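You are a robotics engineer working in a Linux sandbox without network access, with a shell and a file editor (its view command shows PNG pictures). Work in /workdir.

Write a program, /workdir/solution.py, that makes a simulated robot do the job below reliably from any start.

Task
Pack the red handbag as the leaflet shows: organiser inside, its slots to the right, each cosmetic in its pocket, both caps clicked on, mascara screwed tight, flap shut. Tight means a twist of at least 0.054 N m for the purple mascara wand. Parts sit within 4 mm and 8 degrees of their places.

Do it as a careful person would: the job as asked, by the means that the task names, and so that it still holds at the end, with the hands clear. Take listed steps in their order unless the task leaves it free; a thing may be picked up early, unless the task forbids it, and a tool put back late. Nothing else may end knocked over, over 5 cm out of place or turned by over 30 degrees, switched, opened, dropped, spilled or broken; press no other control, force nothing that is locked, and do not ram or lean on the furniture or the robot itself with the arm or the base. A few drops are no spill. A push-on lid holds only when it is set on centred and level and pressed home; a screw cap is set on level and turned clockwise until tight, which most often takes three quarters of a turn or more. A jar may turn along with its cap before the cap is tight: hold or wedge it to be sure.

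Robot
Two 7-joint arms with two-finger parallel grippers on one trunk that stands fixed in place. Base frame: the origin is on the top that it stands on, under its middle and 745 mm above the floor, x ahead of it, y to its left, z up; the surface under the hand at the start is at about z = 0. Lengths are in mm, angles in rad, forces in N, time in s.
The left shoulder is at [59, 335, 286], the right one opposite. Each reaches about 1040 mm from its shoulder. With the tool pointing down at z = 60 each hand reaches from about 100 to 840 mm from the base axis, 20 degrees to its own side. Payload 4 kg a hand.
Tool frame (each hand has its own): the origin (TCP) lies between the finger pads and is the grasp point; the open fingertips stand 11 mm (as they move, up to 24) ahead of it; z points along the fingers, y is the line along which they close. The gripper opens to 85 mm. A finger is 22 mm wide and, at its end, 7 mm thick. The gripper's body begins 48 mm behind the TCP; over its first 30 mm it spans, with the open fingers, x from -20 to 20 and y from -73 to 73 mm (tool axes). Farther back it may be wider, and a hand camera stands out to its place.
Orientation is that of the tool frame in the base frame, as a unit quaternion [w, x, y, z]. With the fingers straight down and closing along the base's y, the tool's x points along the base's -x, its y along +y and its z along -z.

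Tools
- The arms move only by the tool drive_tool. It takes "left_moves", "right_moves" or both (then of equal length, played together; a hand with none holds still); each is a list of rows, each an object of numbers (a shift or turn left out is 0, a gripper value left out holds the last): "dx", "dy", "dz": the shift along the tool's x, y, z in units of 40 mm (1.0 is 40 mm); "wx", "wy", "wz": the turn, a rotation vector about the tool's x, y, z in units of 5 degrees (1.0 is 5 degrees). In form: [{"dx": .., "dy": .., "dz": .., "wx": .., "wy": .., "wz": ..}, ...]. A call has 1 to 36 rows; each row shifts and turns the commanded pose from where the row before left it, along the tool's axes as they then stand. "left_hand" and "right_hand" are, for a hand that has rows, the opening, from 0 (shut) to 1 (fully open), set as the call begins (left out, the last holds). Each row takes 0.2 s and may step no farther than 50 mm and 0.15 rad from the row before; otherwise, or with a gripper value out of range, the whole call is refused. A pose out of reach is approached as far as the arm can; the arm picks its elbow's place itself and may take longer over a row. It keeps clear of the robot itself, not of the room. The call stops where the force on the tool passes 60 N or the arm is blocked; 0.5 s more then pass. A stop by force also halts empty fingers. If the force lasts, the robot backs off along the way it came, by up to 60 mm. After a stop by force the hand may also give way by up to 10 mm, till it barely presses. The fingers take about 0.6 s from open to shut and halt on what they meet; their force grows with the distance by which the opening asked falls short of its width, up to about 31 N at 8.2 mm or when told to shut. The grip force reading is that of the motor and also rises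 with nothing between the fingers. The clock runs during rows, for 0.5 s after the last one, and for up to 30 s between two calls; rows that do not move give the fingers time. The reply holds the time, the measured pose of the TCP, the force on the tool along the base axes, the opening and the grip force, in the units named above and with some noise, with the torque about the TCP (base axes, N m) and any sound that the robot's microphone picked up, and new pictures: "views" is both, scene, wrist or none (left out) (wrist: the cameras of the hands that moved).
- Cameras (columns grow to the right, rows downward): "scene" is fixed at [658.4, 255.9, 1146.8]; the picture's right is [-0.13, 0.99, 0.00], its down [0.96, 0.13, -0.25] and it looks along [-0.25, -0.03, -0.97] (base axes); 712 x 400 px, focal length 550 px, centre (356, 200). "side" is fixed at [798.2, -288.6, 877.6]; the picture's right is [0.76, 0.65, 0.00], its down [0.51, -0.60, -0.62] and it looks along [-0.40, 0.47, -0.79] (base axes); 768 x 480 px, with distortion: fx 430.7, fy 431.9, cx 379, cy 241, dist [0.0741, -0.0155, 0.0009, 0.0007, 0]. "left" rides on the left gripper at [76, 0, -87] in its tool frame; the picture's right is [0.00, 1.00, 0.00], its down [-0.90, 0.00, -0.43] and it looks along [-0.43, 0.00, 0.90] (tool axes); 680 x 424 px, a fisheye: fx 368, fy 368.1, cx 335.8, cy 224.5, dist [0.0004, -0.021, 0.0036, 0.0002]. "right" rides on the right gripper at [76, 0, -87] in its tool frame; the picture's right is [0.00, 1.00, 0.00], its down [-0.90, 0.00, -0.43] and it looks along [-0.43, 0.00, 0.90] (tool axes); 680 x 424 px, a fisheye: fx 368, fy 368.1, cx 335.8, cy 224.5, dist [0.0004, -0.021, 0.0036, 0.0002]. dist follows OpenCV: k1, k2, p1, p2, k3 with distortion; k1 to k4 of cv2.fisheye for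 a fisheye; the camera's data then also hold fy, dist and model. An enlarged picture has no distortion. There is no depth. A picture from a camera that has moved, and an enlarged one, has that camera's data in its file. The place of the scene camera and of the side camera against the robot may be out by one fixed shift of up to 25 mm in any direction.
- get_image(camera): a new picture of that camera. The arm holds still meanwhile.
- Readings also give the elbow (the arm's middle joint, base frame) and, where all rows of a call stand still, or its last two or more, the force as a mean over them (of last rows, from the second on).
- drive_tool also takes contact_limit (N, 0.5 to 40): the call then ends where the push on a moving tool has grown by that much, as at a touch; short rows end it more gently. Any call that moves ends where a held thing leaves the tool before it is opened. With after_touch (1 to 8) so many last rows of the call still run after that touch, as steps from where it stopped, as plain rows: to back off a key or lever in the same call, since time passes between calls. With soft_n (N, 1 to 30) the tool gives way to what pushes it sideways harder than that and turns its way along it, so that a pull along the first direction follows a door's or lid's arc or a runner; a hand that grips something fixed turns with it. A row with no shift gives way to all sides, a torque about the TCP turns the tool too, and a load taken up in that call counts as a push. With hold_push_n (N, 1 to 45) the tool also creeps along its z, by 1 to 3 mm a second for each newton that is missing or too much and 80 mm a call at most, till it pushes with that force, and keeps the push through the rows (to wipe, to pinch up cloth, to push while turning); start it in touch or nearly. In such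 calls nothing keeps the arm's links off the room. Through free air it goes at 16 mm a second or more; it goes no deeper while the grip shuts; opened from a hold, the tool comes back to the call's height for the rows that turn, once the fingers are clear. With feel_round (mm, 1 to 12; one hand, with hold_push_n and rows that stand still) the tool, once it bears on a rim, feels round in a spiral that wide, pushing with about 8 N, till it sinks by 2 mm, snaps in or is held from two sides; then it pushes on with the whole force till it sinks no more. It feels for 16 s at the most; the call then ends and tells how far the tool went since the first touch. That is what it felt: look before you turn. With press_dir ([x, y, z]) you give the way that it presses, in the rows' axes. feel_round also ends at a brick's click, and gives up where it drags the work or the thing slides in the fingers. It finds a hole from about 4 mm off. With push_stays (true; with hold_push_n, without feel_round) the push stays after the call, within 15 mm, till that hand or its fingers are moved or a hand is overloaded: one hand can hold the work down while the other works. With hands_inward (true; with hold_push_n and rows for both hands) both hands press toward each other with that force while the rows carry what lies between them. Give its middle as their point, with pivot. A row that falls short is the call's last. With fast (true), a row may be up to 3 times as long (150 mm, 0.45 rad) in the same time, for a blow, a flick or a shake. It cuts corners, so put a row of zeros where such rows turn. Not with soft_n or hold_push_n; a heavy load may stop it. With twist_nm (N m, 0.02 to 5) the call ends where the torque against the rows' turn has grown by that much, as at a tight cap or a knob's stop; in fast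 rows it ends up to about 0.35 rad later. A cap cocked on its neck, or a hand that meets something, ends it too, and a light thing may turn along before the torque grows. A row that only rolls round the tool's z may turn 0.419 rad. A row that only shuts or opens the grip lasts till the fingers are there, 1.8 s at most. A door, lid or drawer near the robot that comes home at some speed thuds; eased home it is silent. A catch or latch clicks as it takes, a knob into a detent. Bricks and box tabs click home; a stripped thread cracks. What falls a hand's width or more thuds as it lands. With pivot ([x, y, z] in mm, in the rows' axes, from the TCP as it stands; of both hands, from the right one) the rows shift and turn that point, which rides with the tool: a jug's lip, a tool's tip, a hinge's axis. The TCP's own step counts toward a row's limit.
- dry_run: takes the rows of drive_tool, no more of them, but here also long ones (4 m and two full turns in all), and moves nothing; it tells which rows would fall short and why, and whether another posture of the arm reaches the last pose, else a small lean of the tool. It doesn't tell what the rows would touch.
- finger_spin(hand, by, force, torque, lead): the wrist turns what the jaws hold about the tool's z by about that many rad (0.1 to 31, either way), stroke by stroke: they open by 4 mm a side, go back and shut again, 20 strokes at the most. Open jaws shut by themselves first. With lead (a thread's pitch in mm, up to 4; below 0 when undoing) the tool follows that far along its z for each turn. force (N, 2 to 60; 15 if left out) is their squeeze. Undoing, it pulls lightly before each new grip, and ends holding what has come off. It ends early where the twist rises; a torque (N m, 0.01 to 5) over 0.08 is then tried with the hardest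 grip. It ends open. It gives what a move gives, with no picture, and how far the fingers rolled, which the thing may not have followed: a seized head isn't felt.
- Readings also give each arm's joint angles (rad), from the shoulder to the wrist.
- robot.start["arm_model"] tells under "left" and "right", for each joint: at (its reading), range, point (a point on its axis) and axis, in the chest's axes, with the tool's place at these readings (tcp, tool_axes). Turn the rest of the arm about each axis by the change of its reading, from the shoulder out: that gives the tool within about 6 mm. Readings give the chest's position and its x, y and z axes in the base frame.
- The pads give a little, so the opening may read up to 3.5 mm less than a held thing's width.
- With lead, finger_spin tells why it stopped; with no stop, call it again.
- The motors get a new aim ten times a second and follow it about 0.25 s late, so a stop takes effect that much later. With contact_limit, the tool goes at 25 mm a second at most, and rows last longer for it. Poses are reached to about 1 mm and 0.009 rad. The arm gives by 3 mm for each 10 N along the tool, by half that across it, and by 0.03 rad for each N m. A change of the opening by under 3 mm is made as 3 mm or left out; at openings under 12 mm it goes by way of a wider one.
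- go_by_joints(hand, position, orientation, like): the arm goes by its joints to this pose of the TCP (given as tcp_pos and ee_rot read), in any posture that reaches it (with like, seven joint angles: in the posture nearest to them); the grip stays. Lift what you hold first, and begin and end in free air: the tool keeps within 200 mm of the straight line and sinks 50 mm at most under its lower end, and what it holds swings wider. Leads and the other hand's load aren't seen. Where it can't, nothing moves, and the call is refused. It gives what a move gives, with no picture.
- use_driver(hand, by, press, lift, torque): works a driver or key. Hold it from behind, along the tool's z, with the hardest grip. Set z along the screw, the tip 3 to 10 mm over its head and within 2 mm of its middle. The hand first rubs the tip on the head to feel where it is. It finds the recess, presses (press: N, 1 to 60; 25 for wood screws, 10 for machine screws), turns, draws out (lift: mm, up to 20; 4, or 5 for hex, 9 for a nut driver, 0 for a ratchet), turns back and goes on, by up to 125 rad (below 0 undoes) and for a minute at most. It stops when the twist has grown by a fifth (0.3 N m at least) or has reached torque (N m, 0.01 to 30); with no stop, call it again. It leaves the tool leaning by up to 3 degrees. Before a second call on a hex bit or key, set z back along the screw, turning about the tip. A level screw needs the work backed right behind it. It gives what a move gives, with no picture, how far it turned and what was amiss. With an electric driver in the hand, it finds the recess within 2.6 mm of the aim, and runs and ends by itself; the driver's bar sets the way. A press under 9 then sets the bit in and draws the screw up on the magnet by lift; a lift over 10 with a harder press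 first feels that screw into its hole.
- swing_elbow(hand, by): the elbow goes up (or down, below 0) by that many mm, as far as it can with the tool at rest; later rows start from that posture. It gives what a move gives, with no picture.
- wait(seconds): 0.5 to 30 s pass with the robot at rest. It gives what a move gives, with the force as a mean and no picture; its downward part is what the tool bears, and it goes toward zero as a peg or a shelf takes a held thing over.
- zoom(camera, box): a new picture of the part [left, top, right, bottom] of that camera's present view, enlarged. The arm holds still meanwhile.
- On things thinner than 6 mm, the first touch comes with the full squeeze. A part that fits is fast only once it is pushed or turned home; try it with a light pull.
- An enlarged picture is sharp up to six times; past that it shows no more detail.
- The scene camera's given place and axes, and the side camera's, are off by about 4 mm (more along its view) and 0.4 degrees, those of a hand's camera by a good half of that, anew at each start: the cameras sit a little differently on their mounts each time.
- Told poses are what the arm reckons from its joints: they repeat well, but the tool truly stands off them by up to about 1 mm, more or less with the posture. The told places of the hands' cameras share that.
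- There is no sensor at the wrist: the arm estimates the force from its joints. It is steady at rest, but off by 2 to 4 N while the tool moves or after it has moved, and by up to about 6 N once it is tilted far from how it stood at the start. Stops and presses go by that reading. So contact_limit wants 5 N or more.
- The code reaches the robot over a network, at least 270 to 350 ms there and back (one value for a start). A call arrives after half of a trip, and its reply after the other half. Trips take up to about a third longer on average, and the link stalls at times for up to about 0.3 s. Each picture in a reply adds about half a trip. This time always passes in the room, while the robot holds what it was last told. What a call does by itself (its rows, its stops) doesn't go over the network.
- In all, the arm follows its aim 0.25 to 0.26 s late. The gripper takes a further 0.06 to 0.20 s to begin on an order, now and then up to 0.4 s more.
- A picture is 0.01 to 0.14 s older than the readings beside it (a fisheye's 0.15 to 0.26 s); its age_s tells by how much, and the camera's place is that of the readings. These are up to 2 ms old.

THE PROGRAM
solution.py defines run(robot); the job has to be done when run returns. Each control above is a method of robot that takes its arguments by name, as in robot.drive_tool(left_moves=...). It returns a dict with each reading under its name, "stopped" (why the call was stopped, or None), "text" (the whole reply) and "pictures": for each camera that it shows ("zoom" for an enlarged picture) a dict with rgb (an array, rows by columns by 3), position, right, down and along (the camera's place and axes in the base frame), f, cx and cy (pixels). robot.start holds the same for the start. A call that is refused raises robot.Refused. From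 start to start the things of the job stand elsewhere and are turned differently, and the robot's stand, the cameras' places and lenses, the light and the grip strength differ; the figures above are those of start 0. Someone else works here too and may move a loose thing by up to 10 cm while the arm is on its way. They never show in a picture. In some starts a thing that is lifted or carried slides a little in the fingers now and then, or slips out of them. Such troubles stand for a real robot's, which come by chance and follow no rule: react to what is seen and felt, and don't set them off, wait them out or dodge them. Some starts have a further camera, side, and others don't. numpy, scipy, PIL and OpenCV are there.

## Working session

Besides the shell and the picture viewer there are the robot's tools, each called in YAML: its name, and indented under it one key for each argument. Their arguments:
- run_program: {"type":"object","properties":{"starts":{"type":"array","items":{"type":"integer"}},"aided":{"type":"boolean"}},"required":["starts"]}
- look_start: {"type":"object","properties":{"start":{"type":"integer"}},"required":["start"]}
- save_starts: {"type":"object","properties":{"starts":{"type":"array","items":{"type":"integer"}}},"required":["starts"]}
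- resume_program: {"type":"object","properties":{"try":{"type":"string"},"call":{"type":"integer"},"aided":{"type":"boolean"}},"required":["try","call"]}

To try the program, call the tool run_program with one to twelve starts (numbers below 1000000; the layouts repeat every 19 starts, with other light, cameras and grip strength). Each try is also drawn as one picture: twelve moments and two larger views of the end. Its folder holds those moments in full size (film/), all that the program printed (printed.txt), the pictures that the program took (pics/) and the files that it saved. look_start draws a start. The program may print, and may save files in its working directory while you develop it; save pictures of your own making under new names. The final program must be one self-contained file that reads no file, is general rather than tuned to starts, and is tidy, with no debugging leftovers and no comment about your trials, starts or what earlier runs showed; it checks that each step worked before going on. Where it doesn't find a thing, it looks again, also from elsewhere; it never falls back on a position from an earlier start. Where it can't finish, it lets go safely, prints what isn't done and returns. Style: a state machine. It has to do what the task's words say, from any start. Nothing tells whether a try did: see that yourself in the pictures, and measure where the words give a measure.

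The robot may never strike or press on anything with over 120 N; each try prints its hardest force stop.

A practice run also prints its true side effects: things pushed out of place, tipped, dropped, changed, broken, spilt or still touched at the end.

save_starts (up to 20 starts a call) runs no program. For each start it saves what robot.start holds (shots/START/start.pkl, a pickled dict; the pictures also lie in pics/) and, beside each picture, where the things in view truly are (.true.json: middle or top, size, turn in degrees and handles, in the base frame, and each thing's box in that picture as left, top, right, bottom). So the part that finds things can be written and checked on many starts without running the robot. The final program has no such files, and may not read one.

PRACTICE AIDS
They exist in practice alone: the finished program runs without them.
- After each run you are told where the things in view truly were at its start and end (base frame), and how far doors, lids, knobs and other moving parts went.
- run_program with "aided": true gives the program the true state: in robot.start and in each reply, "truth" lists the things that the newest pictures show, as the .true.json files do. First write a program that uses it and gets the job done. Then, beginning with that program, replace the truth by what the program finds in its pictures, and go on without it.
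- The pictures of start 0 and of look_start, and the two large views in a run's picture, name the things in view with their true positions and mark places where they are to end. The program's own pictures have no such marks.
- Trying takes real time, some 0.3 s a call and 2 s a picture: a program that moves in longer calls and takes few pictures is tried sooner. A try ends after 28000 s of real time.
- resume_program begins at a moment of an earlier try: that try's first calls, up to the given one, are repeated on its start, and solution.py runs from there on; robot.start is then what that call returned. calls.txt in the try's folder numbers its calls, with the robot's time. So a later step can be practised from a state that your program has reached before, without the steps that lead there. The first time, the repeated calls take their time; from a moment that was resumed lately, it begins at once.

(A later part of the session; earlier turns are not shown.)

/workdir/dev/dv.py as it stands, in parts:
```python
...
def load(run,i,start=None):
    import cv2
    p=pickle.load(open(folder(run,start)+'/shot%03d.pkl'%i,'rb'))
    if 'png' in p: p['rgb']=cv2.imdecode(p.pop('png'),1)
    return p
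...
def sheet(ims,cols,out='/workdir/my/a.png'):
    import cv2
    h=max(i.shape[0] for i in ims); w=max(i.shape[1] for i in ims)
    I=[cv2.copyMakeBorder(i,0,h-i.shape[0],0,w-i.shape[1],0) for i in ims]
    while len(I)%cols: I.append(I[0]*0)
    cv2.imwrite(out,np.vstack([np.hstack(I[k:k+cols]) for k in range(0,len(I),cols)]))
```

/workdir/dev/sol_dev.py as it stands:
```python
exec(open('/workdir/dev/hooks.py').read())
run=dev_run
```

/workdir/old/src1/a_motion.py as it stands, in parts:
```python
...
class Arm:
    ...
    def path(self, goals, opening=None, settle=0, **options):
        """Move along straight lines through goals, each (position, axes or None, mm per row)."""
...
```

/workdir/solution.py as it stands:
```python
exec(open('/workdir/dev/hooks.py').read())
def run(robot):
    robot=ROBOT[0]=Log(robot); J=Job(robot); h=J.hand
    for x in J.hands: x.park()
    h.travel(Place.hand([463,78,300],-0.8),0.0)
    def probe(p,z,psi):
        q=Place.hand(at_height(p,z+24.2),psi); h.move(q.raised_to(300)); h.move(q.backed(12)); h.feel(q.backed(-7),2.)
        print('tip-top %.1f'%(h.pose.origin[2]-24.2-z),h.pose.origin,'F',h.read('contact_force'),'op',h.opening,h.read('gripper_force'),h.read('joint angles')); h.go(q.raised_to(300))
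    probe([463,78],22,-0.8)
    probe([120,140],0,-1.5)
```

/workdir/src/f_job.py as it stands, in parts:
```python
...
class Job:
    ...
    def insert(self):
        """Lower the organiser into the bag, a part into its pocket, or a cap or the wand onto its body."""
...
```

run_program:
  starts: [48,10]
  aided: true

```text
start 48: the program crashed; ended at 41 s after 11 calls; force stops 0; side effects: none; picture: runs/040_start48/film.png
truly, at the start (base frame, mm): red handbag middle [437.0, 191.0, 80.0], turned 44.0 degrees; beige organiser middle [178.0, 87.0, 72.0], turned 44.0 degrees; gold lipstick middle [210.0, -49.0, 46.0], turned 44.0 degrees; purple mascara middle [260.0, -1.0, 41.0], turned 44.0 degrees; teal perfume spray middle [300.0, 313.0, 40.0], turned -170.0 degrees; orange serum bottle middle [622.0, 287.0, 69.0], turned 44.0 degrees; pink highlighter carton middle [560.0, 380.0, 46.0], turned 44.0 degrees; black blusher compact middle [617.0, 435.0, 40.0], turned 44.0 degrees; gold lipstick cap middle [265.0, -107.0, 31.0], turned 44.0 degrees; purple mascara wand middle [316.0, -58.0, 70.0], turned 44.0 degrees; teal perfume cap middle [366.0, -10.0, 35.0], turned 44.0 degrees; red handbag flap middle [360.0, 270.0, 163.0], turned to 172.0 degrees (shut 0.0, open 172.0); white work board middle [430.0, 198.0, 11.0], turned 44.0 degrees; steel wand stand middle [316.0, -58.0, 49.0], turned 44.0 degrees; handbag leaflet middle [289.0, 597.0, 133.0], turned 50.0 degrees
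truly, at the end (base frame, mm): red handbag middle [437.0, 191.0, 80.0], turned 44.0 degrees; beige organiser middle [178.0, 87.0, 72.0], turned 44.0 degrees; gold lipstick middle [210.0, -49.0, 46.0], turned 44.0 degrees; purple mascara middle [260.0, -1.0, 41.0], turned 44.0 degrees; teal perfume spray middle [300.0, 313.0, 40.0], turned -170.0 degrees; orange serum bottle middle [622.0, 287.0, 69.0], turned 44.0 degrees; pink highlighter carton middle [560.0, 380.0, 46.0], turned 44.0 degrees; black blusher compact middle [617.0, 435.0, 40.0], turned 44.0 degrees; gold lipstick cap middle [265.0, -107.0, 31.0], turned 44.0 degrees; purple mascara wand middle [316.0, -58.0, 70.0], turned 44.0 degrees; teal perfume cap middle [366.0, -10.0, 35.0], turned 44.0 degrees; red handbag flap middle [360.0, 270.0, 163.0], turned to 172.0 degrees (shut 0.0, open 172.0); steel wand stand middle [316.0, -58.0, 49.0], turned 44.0 degrees; white work board middle [430.0, 198.0, 11.0], turned 44.0 degrees
truly, parts that move: red handbag flap turns from 0 (shut) to 172 (open) degrees: 172 at the start, 172 to 172 on the way, 172 at the end
tip-top 1.8 [463.4  78.8  48. ] F [-1.8, 1.8, 2.8] op 0.0 17.8 [3.061, -1.004, 2.101, 1.763, 1.023, 1.028, -0.564]
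Traceback (most recent call last):
  File "solution.py", line 10, in run
    probe([120,140],0,-1.5)
    ~~~~~^^^^^^^^^^^^^^^^^^
  File "solution.py", line 7, in probe
    q=Place.hand(at_height(p,z+24.2),psi); h.move(q.raised_to(300)); h.move(q.backed(12)); h.feel(q.backed(-7),2.)
                                                                     ~~~~~~^^^^^^^^^^^^^^
  File "<string>", line 1059, in move
<run_path>.Trouble: the left hand was held up on its way

start 10: the program crashed; ended at 32 s after 9 calls; force stops 0; side effects: none; picture: runs/040_start10/film.png
truly, at the start (base frame, mm): red handbag middle [437.0, 191.0, 80.0], turned 44.0 degrees; beige organiser middle [178.0, 87.0, 72.0], turned 44.0 degrees; gold lipstick middle [210.0, -49.0, 46.0], turned 44.0 degrees; purple mascara middle [260.0, -1.0, 41.0], turned 44.0 degrees; teal perfume spray middle [300.0, 313.0, 40.0], turned -170.0 degrees; orange serum bottle middle [622.0, 287.0, 69.0], turned 44.0 degrees; pink highlighter carton middle [560.0, 380.0, 46.0], turned 44.0 degrees; black blusher compact middle [617.0, 435.0, 40.0], turned 44.0 degrees; gold lipstick cap middle [265.0, -107.0, 31.0], turned 44.0 degrees; purple mascara wand middle [316.0, -58.0, 70.0], turned 44.0 degrees; teal perfume cap middle [366.0, -10.0, 35.0], turned 44.0 degrees; red handbag flap middle [360.0, 270.0, 163.0], turned to 172.0 degrees (shut 0.0, open 172.0); handbag leaflet middle [289.0, 597.0, 133.0], turned 50.0 degrees; steel wand stand middle [316.0, -58.0, 49.0], turned 44.0 degrees; white work board middle [430.0, 198.0, 11.0], turned 44.0 degrees
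truly, at the end (base frame, mm): red handbag middle [437.0, 191.0, 80.0], turned 44.0 degrees; beige organiser middle [178.0, 87.0, 72.0], turned 44.0 degrees; gold lipstick middle [210.0, -49.0, 46.0], turned 44.0 degrees; purple mascara middle [260.0, -1.0, 41.0], turned 44.0 degrees; teal perfume spray middle [300.0, 313.0, 40.0], turned -170.0 degrees; orange serum bottle middle [622.0, 287.0, 69.0], turned 44.0 degrees; pink highlighter carton middle [560.0, 380.0, 46.0], turned 44.0 degrees; black blusher compact middle [617.0, 435.0, 40.0], turned 44.0 degrees; gold lipstick cap middle [265.0, -107.0, 31.0], turned 44.0 degrees; purple mascara wand middle [316.0, -58.0, 70.0], turned 44.0 degrees; teal perfume cap middle [366.0, -10.0, 35.0], turned 44.0 degrees; red handbag flap middle [360.0, 270.0, 163.0], turned to 172.0 degrees (shut 0.0, open 172.0); steel wand stand middle [316.0, -58.0, 49.0], turned 44.0 degrees; white work board middle [430.0, 198.0, 11.0], turned 44.0 degrees
truly, parts that move: red handbag flap turns from 0 (shut) to 172 (open) degrees: 172 at the start, 172 to 172 on the way, 172 at the end
tip-top -0.9 [462.7  78.   45.3] F [-0.9, 0.8, -0.4] op 0.0 19.0 [0.651, 0.728, 0.145, 1.744, -0.152, 0.686, 0.377]
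Traceback (most recent call last):
  File "solution.py", line 10, in run
    probe([120,140],0,-1.5)
    ~~~~~^^^^^^^^^^^^^^^^^^
  File "solution.py", line 7, in probe
    q=Place.hand(at_height(p,z+24.2),psi); h.move(q.raised_to(300)); h.move(q.backed(12)); h.feel(q.backed(-7),2.)
                                                                     ~~~~~~^^^^^^^^^^^^^^
  File "<string>", line 1059, in move
<run_path>.Trouble: the left hand was held up on its way
```

```bash
cd /workdir && cp dev/sol_dev.py solution.py; grep "^ #\|borne" runs/037_start56/log.txt | sed 's/ ([0-9.]*s)$//; s/F \[[^]]*\]//' | cut -c1-120 | head -24; python3 - <<'E'
import sys; sys.path.insert(0,'/workdir/dev')
from dv import *
import cv2
ims=[np.ascontiguousarray(load(37,i,56)['rgb'][...,::-1]) for i in (2,3,4,5,8,9)]
ims=[cv2.resize(i,None,fx=min(560/i.shape[1],400/i.shape[0]),fy=min(560/i.shape[1],400/i.shape[0]),interpolation=cv2.INTER_AREA) for i in ims]
sheet(ims,3)
E
```

```text
 #1 drive l 34  [284.3, 599.5, 399.9]  op 85.2 E [158, 313, 695]   t 7.6
 #2 swing l 0 {'by': 300.0} [284.3, 599.5, 400.0]  op 85.2 E [141, 320, 699]  left hand out of reach, approached as far 
 #3 drive r 28  [300.0, -419.7, 379.9]  op 85.2 E [-9, -360, 700]   t 15.6
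 #4 swing r 0 {'by': 300.0} [300.1, -419.6, 379.8]  op 85.2 E [-9, -360, 700]  right hand out of reach, approached as fa
 #5 shot 0 scene 
 #6 shot 1 side 
 #7 drive l 16 {'left_hand': 1.0} [167.0, 150.5, 391.7]  op 85.2 E [34, 434, 693]   t 24.2
 #8 shot 2 left 
    borne_out perfume 0.00
    borne_out mascara 0.00
    borne_out lipstick 0.00
    borne_out perfume cap 0.00
    borne_out lipstick cap 0.00
    borne_out mascara wand 0.00
    borne_out blusher compact 0.88
    borne_out highlighter carton 0.16
    borne_out serum 0.79
 #9 drive l 5 {'left_hand': 1.0} [143.8, 66.0, 334.7]  op 85.2 E [42, 427, 695]   t 28.8
 #10 shot 3 left 
 #11 drive l 11 {'left_hand': 1.0} [118.9, 160.4, 333.3]  op 85.2 E [22, 435, 692]   t 33.3
 #12 shot 4 left 
 #13 drive l 10 {'left_hand': 1.0} [174.2, -182.2, 332.6]  op 85.2 E [123, 128, 650]   t 40.0
 #14 shot 5 left 
 #15 drive l 31 {'left_hand': 1.0} [173.1, 647.0, 332.8]  op 85.2 E [0, 290, 700]   t 48.6
```

View /workdir/my/a.png

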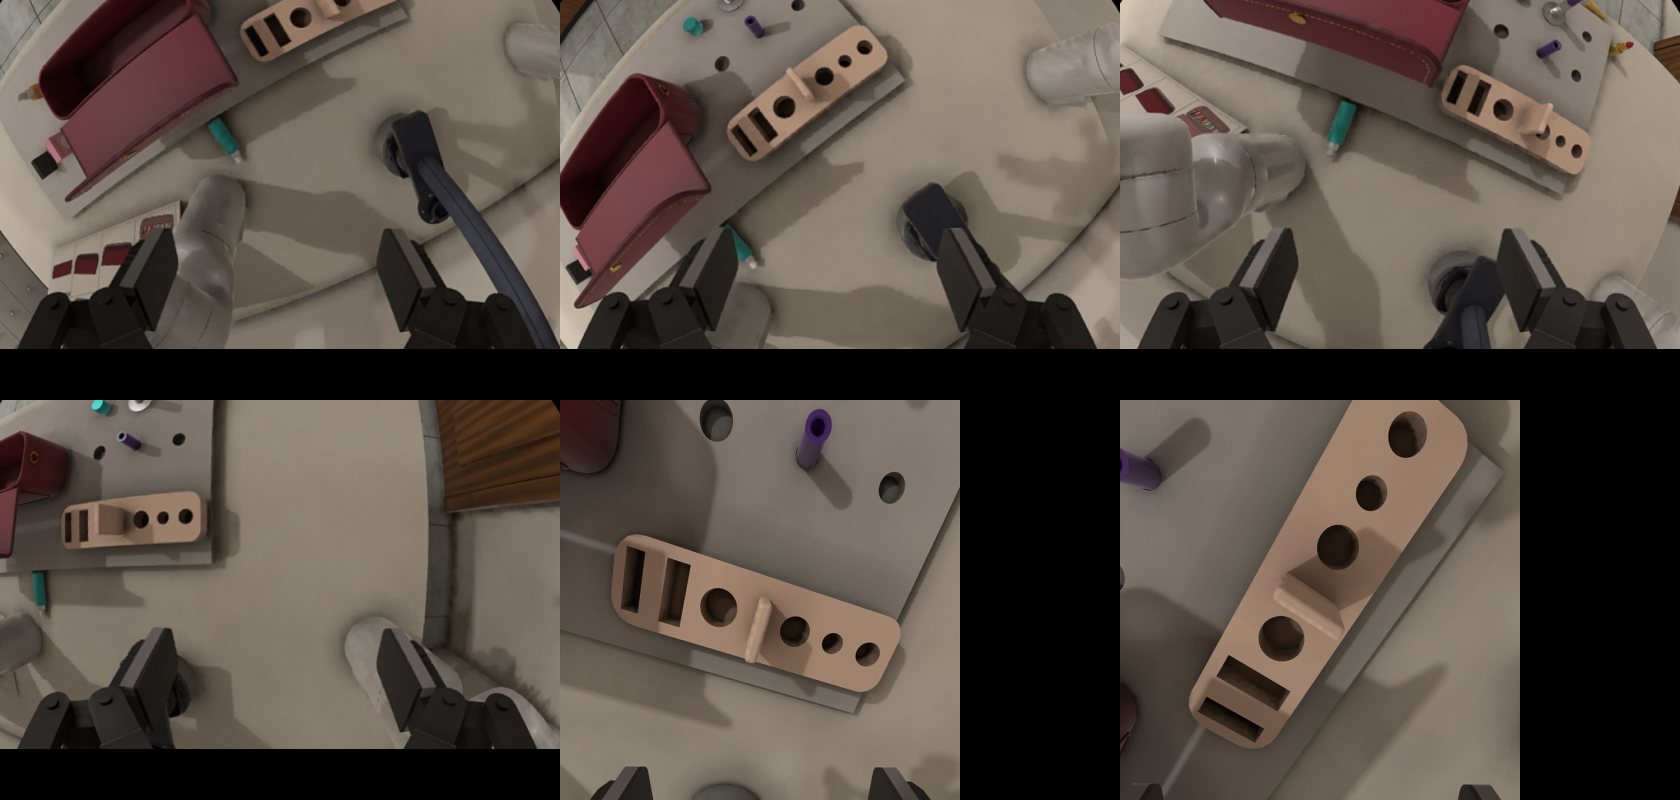

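```bash
cd /workdir; wc -l src/*.py dev/*.py; cat src/a_motion.py
```

```text
   300 src/a_motion.py
   189 src/b_view.py
   207 src/c_models.py
   282 src/d_world.py
   328 src/e_hands.py
   513 src/f_job.py
    69 dev/base.py
     3 dev/build.py
    25 dev/cam.py
    55 dev/dv.py
    30 dev/exp.py
   119 dev/hooks.py
    19 dev/kin.py
    18 dev/m1.py
    13 dev/m2.py
     9 dev/m3.py
    18 dev/mont.py
     2 dev/sol_dev.py
    30 dev/tr.py
  2229 total
"""Packs the handbag as its leaflet shows. Lengths are in mm, angles in rad, forces in N."""
from enum import Enum
from functools import cached_property, lru_cache

import cv2
import numpy as np
from scipy.optimize import least_squares
from scipy.spatial.transform import Rotation

UP = np.array([0.0, 0.0, 1.0])
QUARTER = np.pi / 2


class Trouble(Exception):
    """A step did not work; the state machine decides whether to try it again."""


# ---------------------------------------------------------------- geometry

def rotvec(v):
    return cv2.Rodrigues(np.asarray(v, float))[0]


def unrot(matrix):
    return Rotation.from_matrix(matrix).as_rotvec()


def about_z(angle):
    c, s = np.cos(angle), np.sin(angle)
    return np.array([[c, -s, 0.0], [s, c, 0.0], [0.0, 0.0, 1.0]])


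def wrap(angle):
    return (angle + np.pi) % (2 * np.pi) - np.pi


def unit(v):
    v = np.asarray(v, float)
    return v / (np.linalg.norm(v, axis=-1, keepdims=True) + 1e-12)


def at_height(p, z):
    return np.array([p[0], p[1], z], float)


def heading(angle):
    return np.array([np.cos(angle), np.sin(angle), 0.0])


def bearing(v):
    return float(np.arctan2(v[1], v[0]))


def apart(p, q):
    return float(np.hypot(p[0] - q[0], p[1] - q[1]))


class Place:
    """Where a thing or a hand is: its origin and its axes."""

    def __init__(self, origin, axes=np.eye(3)):
        self.origin, self.axes = np.array(origin, float), np.array(axes, float)

    @classmethod
    def level(cls, p, yaw):
        return cls(p, about_z(yaw))

    @classmethod
    def hand(cls, p, psi, lean=0.0):
        """Fingers down, camera on the side psi; a positive lean swings the fingertips toward the camera."""
        return cls(p, about_z(psi) @ np.diag([1.0, -1.0, -1.0]) @ rotvec([0.0, lean, 0.0]))

    @property
    def yaw(self):
        return bearing(self.axes[:, 0])

    @property
    def psi(self):
        return bearing([-self.axes[1, 1], self.axes[0, 1]])

    @property
    def axis(self):
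        return self.axes[:, 2]

    def out(self, q):
        return np.asarray(q, float) @ self.axes.T + self.origin

    def within(self, p):
        return (np.asarray(p, float) - self.origin) @ self.axes

    def shifted(self, by):
        return Place(self.origin + by, self.axes)

    def raised_to(self, z):
        return Place(at_height(self.origin, z), self.axes)

    def backed(self, by):
        return Place(self.origin - by * self.axis, self.axes)

    def nudged(self, change):
        """Shifted, and turned about its origin, by amounts along its own axes."""
        return Place(self.out(change[:3]), self.axes @ rotvec(change[3:]))

    def __matmul__(self, inner):
        return Place(self.out(inner.origin), self.axes @ inner.axes)

    def inverse(self):
        return Place(self.within(np.zeros(3)), self.axes.T)


def between(corners, step=45.0):
    """Poses, a row apart, along the straight lines from the first of the corners through the others."""
    poses = []
    for start, goal in zip(corners, corners[1:]):
        way = start.inverse() @ goal
        turn = unrot(way.axes)
        count = int(np.ceil(max(np.linalg.norm(way.origin) / step, np.linalg.norm(turn) / min(0.145, 0.012 * step + 0.02), 1)))
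        poses += [start.nudged(np.r_[way.origin, turn] * (k + 1) / count) for k in range(count)]
    return poses


def tip_reach(opening):
    """How far the fingertips stand ahead of the TCP at this opening."""
    return float(np.interp(opening, [0, 20, 40, 60, 85], [24.2, 23.8, 22.0, 18.6, 11.0]))


# ---------------------------------------------------------------- arms

# The room behind the robot is not seen. So far behind its shoulder a joint may rest, may pass, and may ever come.
LEEWAY, LEEWAY_PASSING, LEEWAY_UTMOST = 110.0, 140.0, 170.0


class Arm:
    """One arm, moved to poses in the base frame."""

    def __init__(self, robot, side):
        self.robot, self.side = robot, side
        self.reading = robot.start
        model = robot.start["arm_model"][side]
        chest = np.array(robot.start["chest position"], float)
        self.zero = np.array(model["at"])
        self.limits = np.array(model["range"])
        self.points = np.array(model["point"]) + chest
        self.axes = unit(model["axis"])
        self.tool = Place(np.array(model["tcp"]) + chest, np.array(model["tool_axes"]).T)
        self.shoulder, self.front = self.points[1], heading(0.0)
        self.upper, self.fore, self.palm = np.linalg.norm(np.diff([*self.points[1::2], self.tool.origin], axis=0), axis=1)
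        self.sign = 1.0 if side == "right" else -1.0

    def read(self, name):
        return self.reading[f"{self.side}_{name}"]

    @property
    def pose(self):
        w, x, y, z = self.read("ee_rot")
        return Place(self.read("tcp_pos"), Rotation.from_quat([x, y, z, w]).as_matrix())

    @property
    def opening(self):
        return self.read("opening")

    @property
    def lift(self):
        """The upward force on the tool."""
        return self.read("contact_force")[2]

    def heard(self, *sounds):
        lines = [line for line in self.reading["text"].splitlines() if "heard" in line]
        return any(sound in line for sound in sounds for line in lines)

    def ask(self, name, **arguments):
        try:
            return getattr(self.robot, name)(**arguments)
        except self.robot.Refused as refusal:
            raise Trouble(f"{name} was refused: {refusal}") from refusal

    def call(self, name, **arguments):
        self.reading = self.ask(name, **arguments)

    def forward(self, joints):
        """The tool's place, and the joints' points and axes, at these joint angles."""
        turn, shift, points, axes = np.eye(3), np.zeros(3), [], []
        for point, axis, angle in zip(self.points, self.axes, joints - self.zero):
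            points.append(turn @ point + shift)
            axes.append(turn @ axis)
            turn = turn @ rotvec(axis * angle)
            shift = points[-1] - turn @ point
        return Place(shift, turn) @ self.tool, np.array(points), np.array(axes)

    def radial(self, p):
        return bearing(p - self.shoulder)

    def twist(self, pose):
        """The wrist's roll at this pose: zero with the camera facing away from the shoulder."""
        return wrap(pose.psi - self.radial(pose.origin))

    def posture(self, pose, roll=None):
        """Joint angles with the elbow up for this pose, the last near roll if given, and by how much they miss it."""
        low, high = self.limits[:, 0] + 0.1, self.limits[:, 1] - 0.1
        radial = self.radial(pose.backed(self.palm).origin)
        roll = self.sign * wrap(pose.psi - radial) if roll is None else roll
        seed = np.clip([self.sign * radial, 0.5, 0, 1.7, 0, 0.9, roll], low + 1e-3, high - 1e-3)
        weights = np.array([0.1, 0.1, 1.0, 0.1, 0.2, 0.1, 0.05])

        def miss(joints):
            got = self.forward(joints)[0]
            return np.r_[got.origin - pose.origin, 300 * unrot(got.axes @ pose.axes.T), weights * (joints - seed)]

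        fit = least_squares(miss, seed, bounds=(low, high), max_nfev=30)
        return fit.x, float(np.linalg.norm(fit.fun[:6]))

    def raised_elbow(self, pose):
        """Where the elbow is when it is as high as this pose lets it be."""
        line = pose.backed(self.palm).origin - self.shoulder
        span, way = np.linalg.norm(line), unit(line)
        along = min(self.upper, (span**2 + self.upper**2 - self.fore**2) / (2 * span))
        return self.shoulder + along * way + np.sqrt(self.upper**2 - along**2) * unit(UP - way[2] * way)

    def behind(self, *points):
        return float(((self.shoulder - np.array(points)) @ self.front).max())

    def may_reach(self, pose):
        wrist = pose.backed(self.palm).origin
        return (abs(self.twist(pose)) < 2.7 and 275 < np.linalg.norm(wrist - self.shoulder) < self.upper + self.fore - 4
                and self.behind(self.raised_elbow(pose), wrist, pose.origin) < LEEWAY)

    def reaches(self, *poses):
        return all(map(self.may_reach, poses)) and all(self.posture(pose)[1] < 1.0 for pose in poses)

    def jump(self, pose):
        """Go by the joints, through free air, into the elbow-up posture."""
        x, y, z, w = Rotation.from_matrix(pose.axes).as_quat()
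        self.call("go_by_joints", hand=self.side, position=pose.origin.tolist(), orientation=[w, x, y, z],
                  like=self.posture(pose)[0].tolist())

    def foresee(self, poses):
        """On the way through the poses: whether the elbow swings too far back, and whether the arm is strained at all."""
        joints, back, cramped = np.array(self.read("joint angles")), -np.inf, False
        for pose in poses:
            for _ in range(3):
                tool, points, axes = self.forward(joints)
                slopes = np.r_[np.cross(axes, tool.origin - points).T / 1000, axes.T]
                miss = np.r_[(pose.origin - tool.origin) / 1000, unrot(pose.axes @ tool.axes.T)]
                joints = joints + slopes.T @ np.linalg.solve(slopes @ slopes.T + 1e-4 * np.eye(6), miss)
            if self.behind(points[3]) > self.behind(self.read("elbow")) + 5.0:
                back = max(back, self.behind(points[3]))
            cramped |= points[3, 2] < self.shoulder[2] or (np.abs(joints) > self.limits[:, 1] + 0.02)[3:].any()
        return back > LEEWAY_UTMOST, back > LEEWAY_PASSING or cramped

    def raise_elbow(self, slack=40.0):
        if np.linalg.norm(self.raised_elbow(self.pose) - self.read("elbow")) > slack:
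            self.call("swing_elbow", hand=self.side, by=300.0)

    def prepare(self, poses):
        """Raise the elbow if the way through the poses calls for it; gives what is then foreseen."""
        if not self.foresee(poses)[1]:
            return False, False
        self.raise_elbow()
        return self.foresee(poses)

    def swing(self, start, goal):
        """Poses between these two, through which the joints move evenly."""
        first, last = self.posture(start, self.read("joint angles")[6])[0], self.posture(goal)[0]
        count = int(np.ceil(np.abs(last - first).max() / 0.27))
        return [self.forward(joints)[0] for joints in np.linspace(first, last, count + 1)[1:-1]]

    def drive(self, rows, opening=None, **options):
        """Play rows of (shift, turn) in the tool's axes; tell whether none was stopped."""
        moves = [dict(zip(("dx", "dy", "dz", "wx", "wy", "wz"), (np.array(row) / ([40] * 3 + [np.radians(5)] * 3)).tolist()))
                 for row in rows]
        if opening is not None:
            options[f"{self.side}_hand"] = float(np.clip(opening / 85.0, 0.0, 1.0))
        for first in range(0, len(moves), 36):
            self.call("drive_tool", **{f"{self.side}_moves": moves[first:first + 36]}, **options)
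            if self.reading["stopped"]:
                return False
        return True

    def follow(self, poses, rest=1, **options):
        """Pass through these poses, a row each, and stand still for some more rows; tell whether the last was reached."""
        if self.prepare(poses)[0]:
            raise Trouble(f"the {self.side} elbow has no room")
        steps = [a.inverse() @ b for a, b in zip([self.pose] + poses, poses)]
        rows = [np.r_[step.origin, unrot(step.axes)] for step in steps] + [np.zeros(6)] * rest
        return self.drive(rows, **options) and self.off(poses[-1]) < 8.0

    def go(self, *goals, step=45.0, **options):
        """The same along straight lines through the goals, with a row of rest at each corner."""
        corners = [self.pose] + [goal for goal in goals for _ in range(2)]
        return self.follow(between(corners[:-1], step), **options)

    def off(self, goal):
        """How far the hand is from the goal, counting 100 mm for each rad."""
        miss = goal.inverse() @ self.pose
        return float(np.linalg.norm(np.r_[miss.origin, 100 * unrot(miss.axes)]))

    def grip(self, opening):
        """Set the jaws and give the opening they came to."""
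        self.drive([np.zeros(6)], opening)
        return self.opening
```

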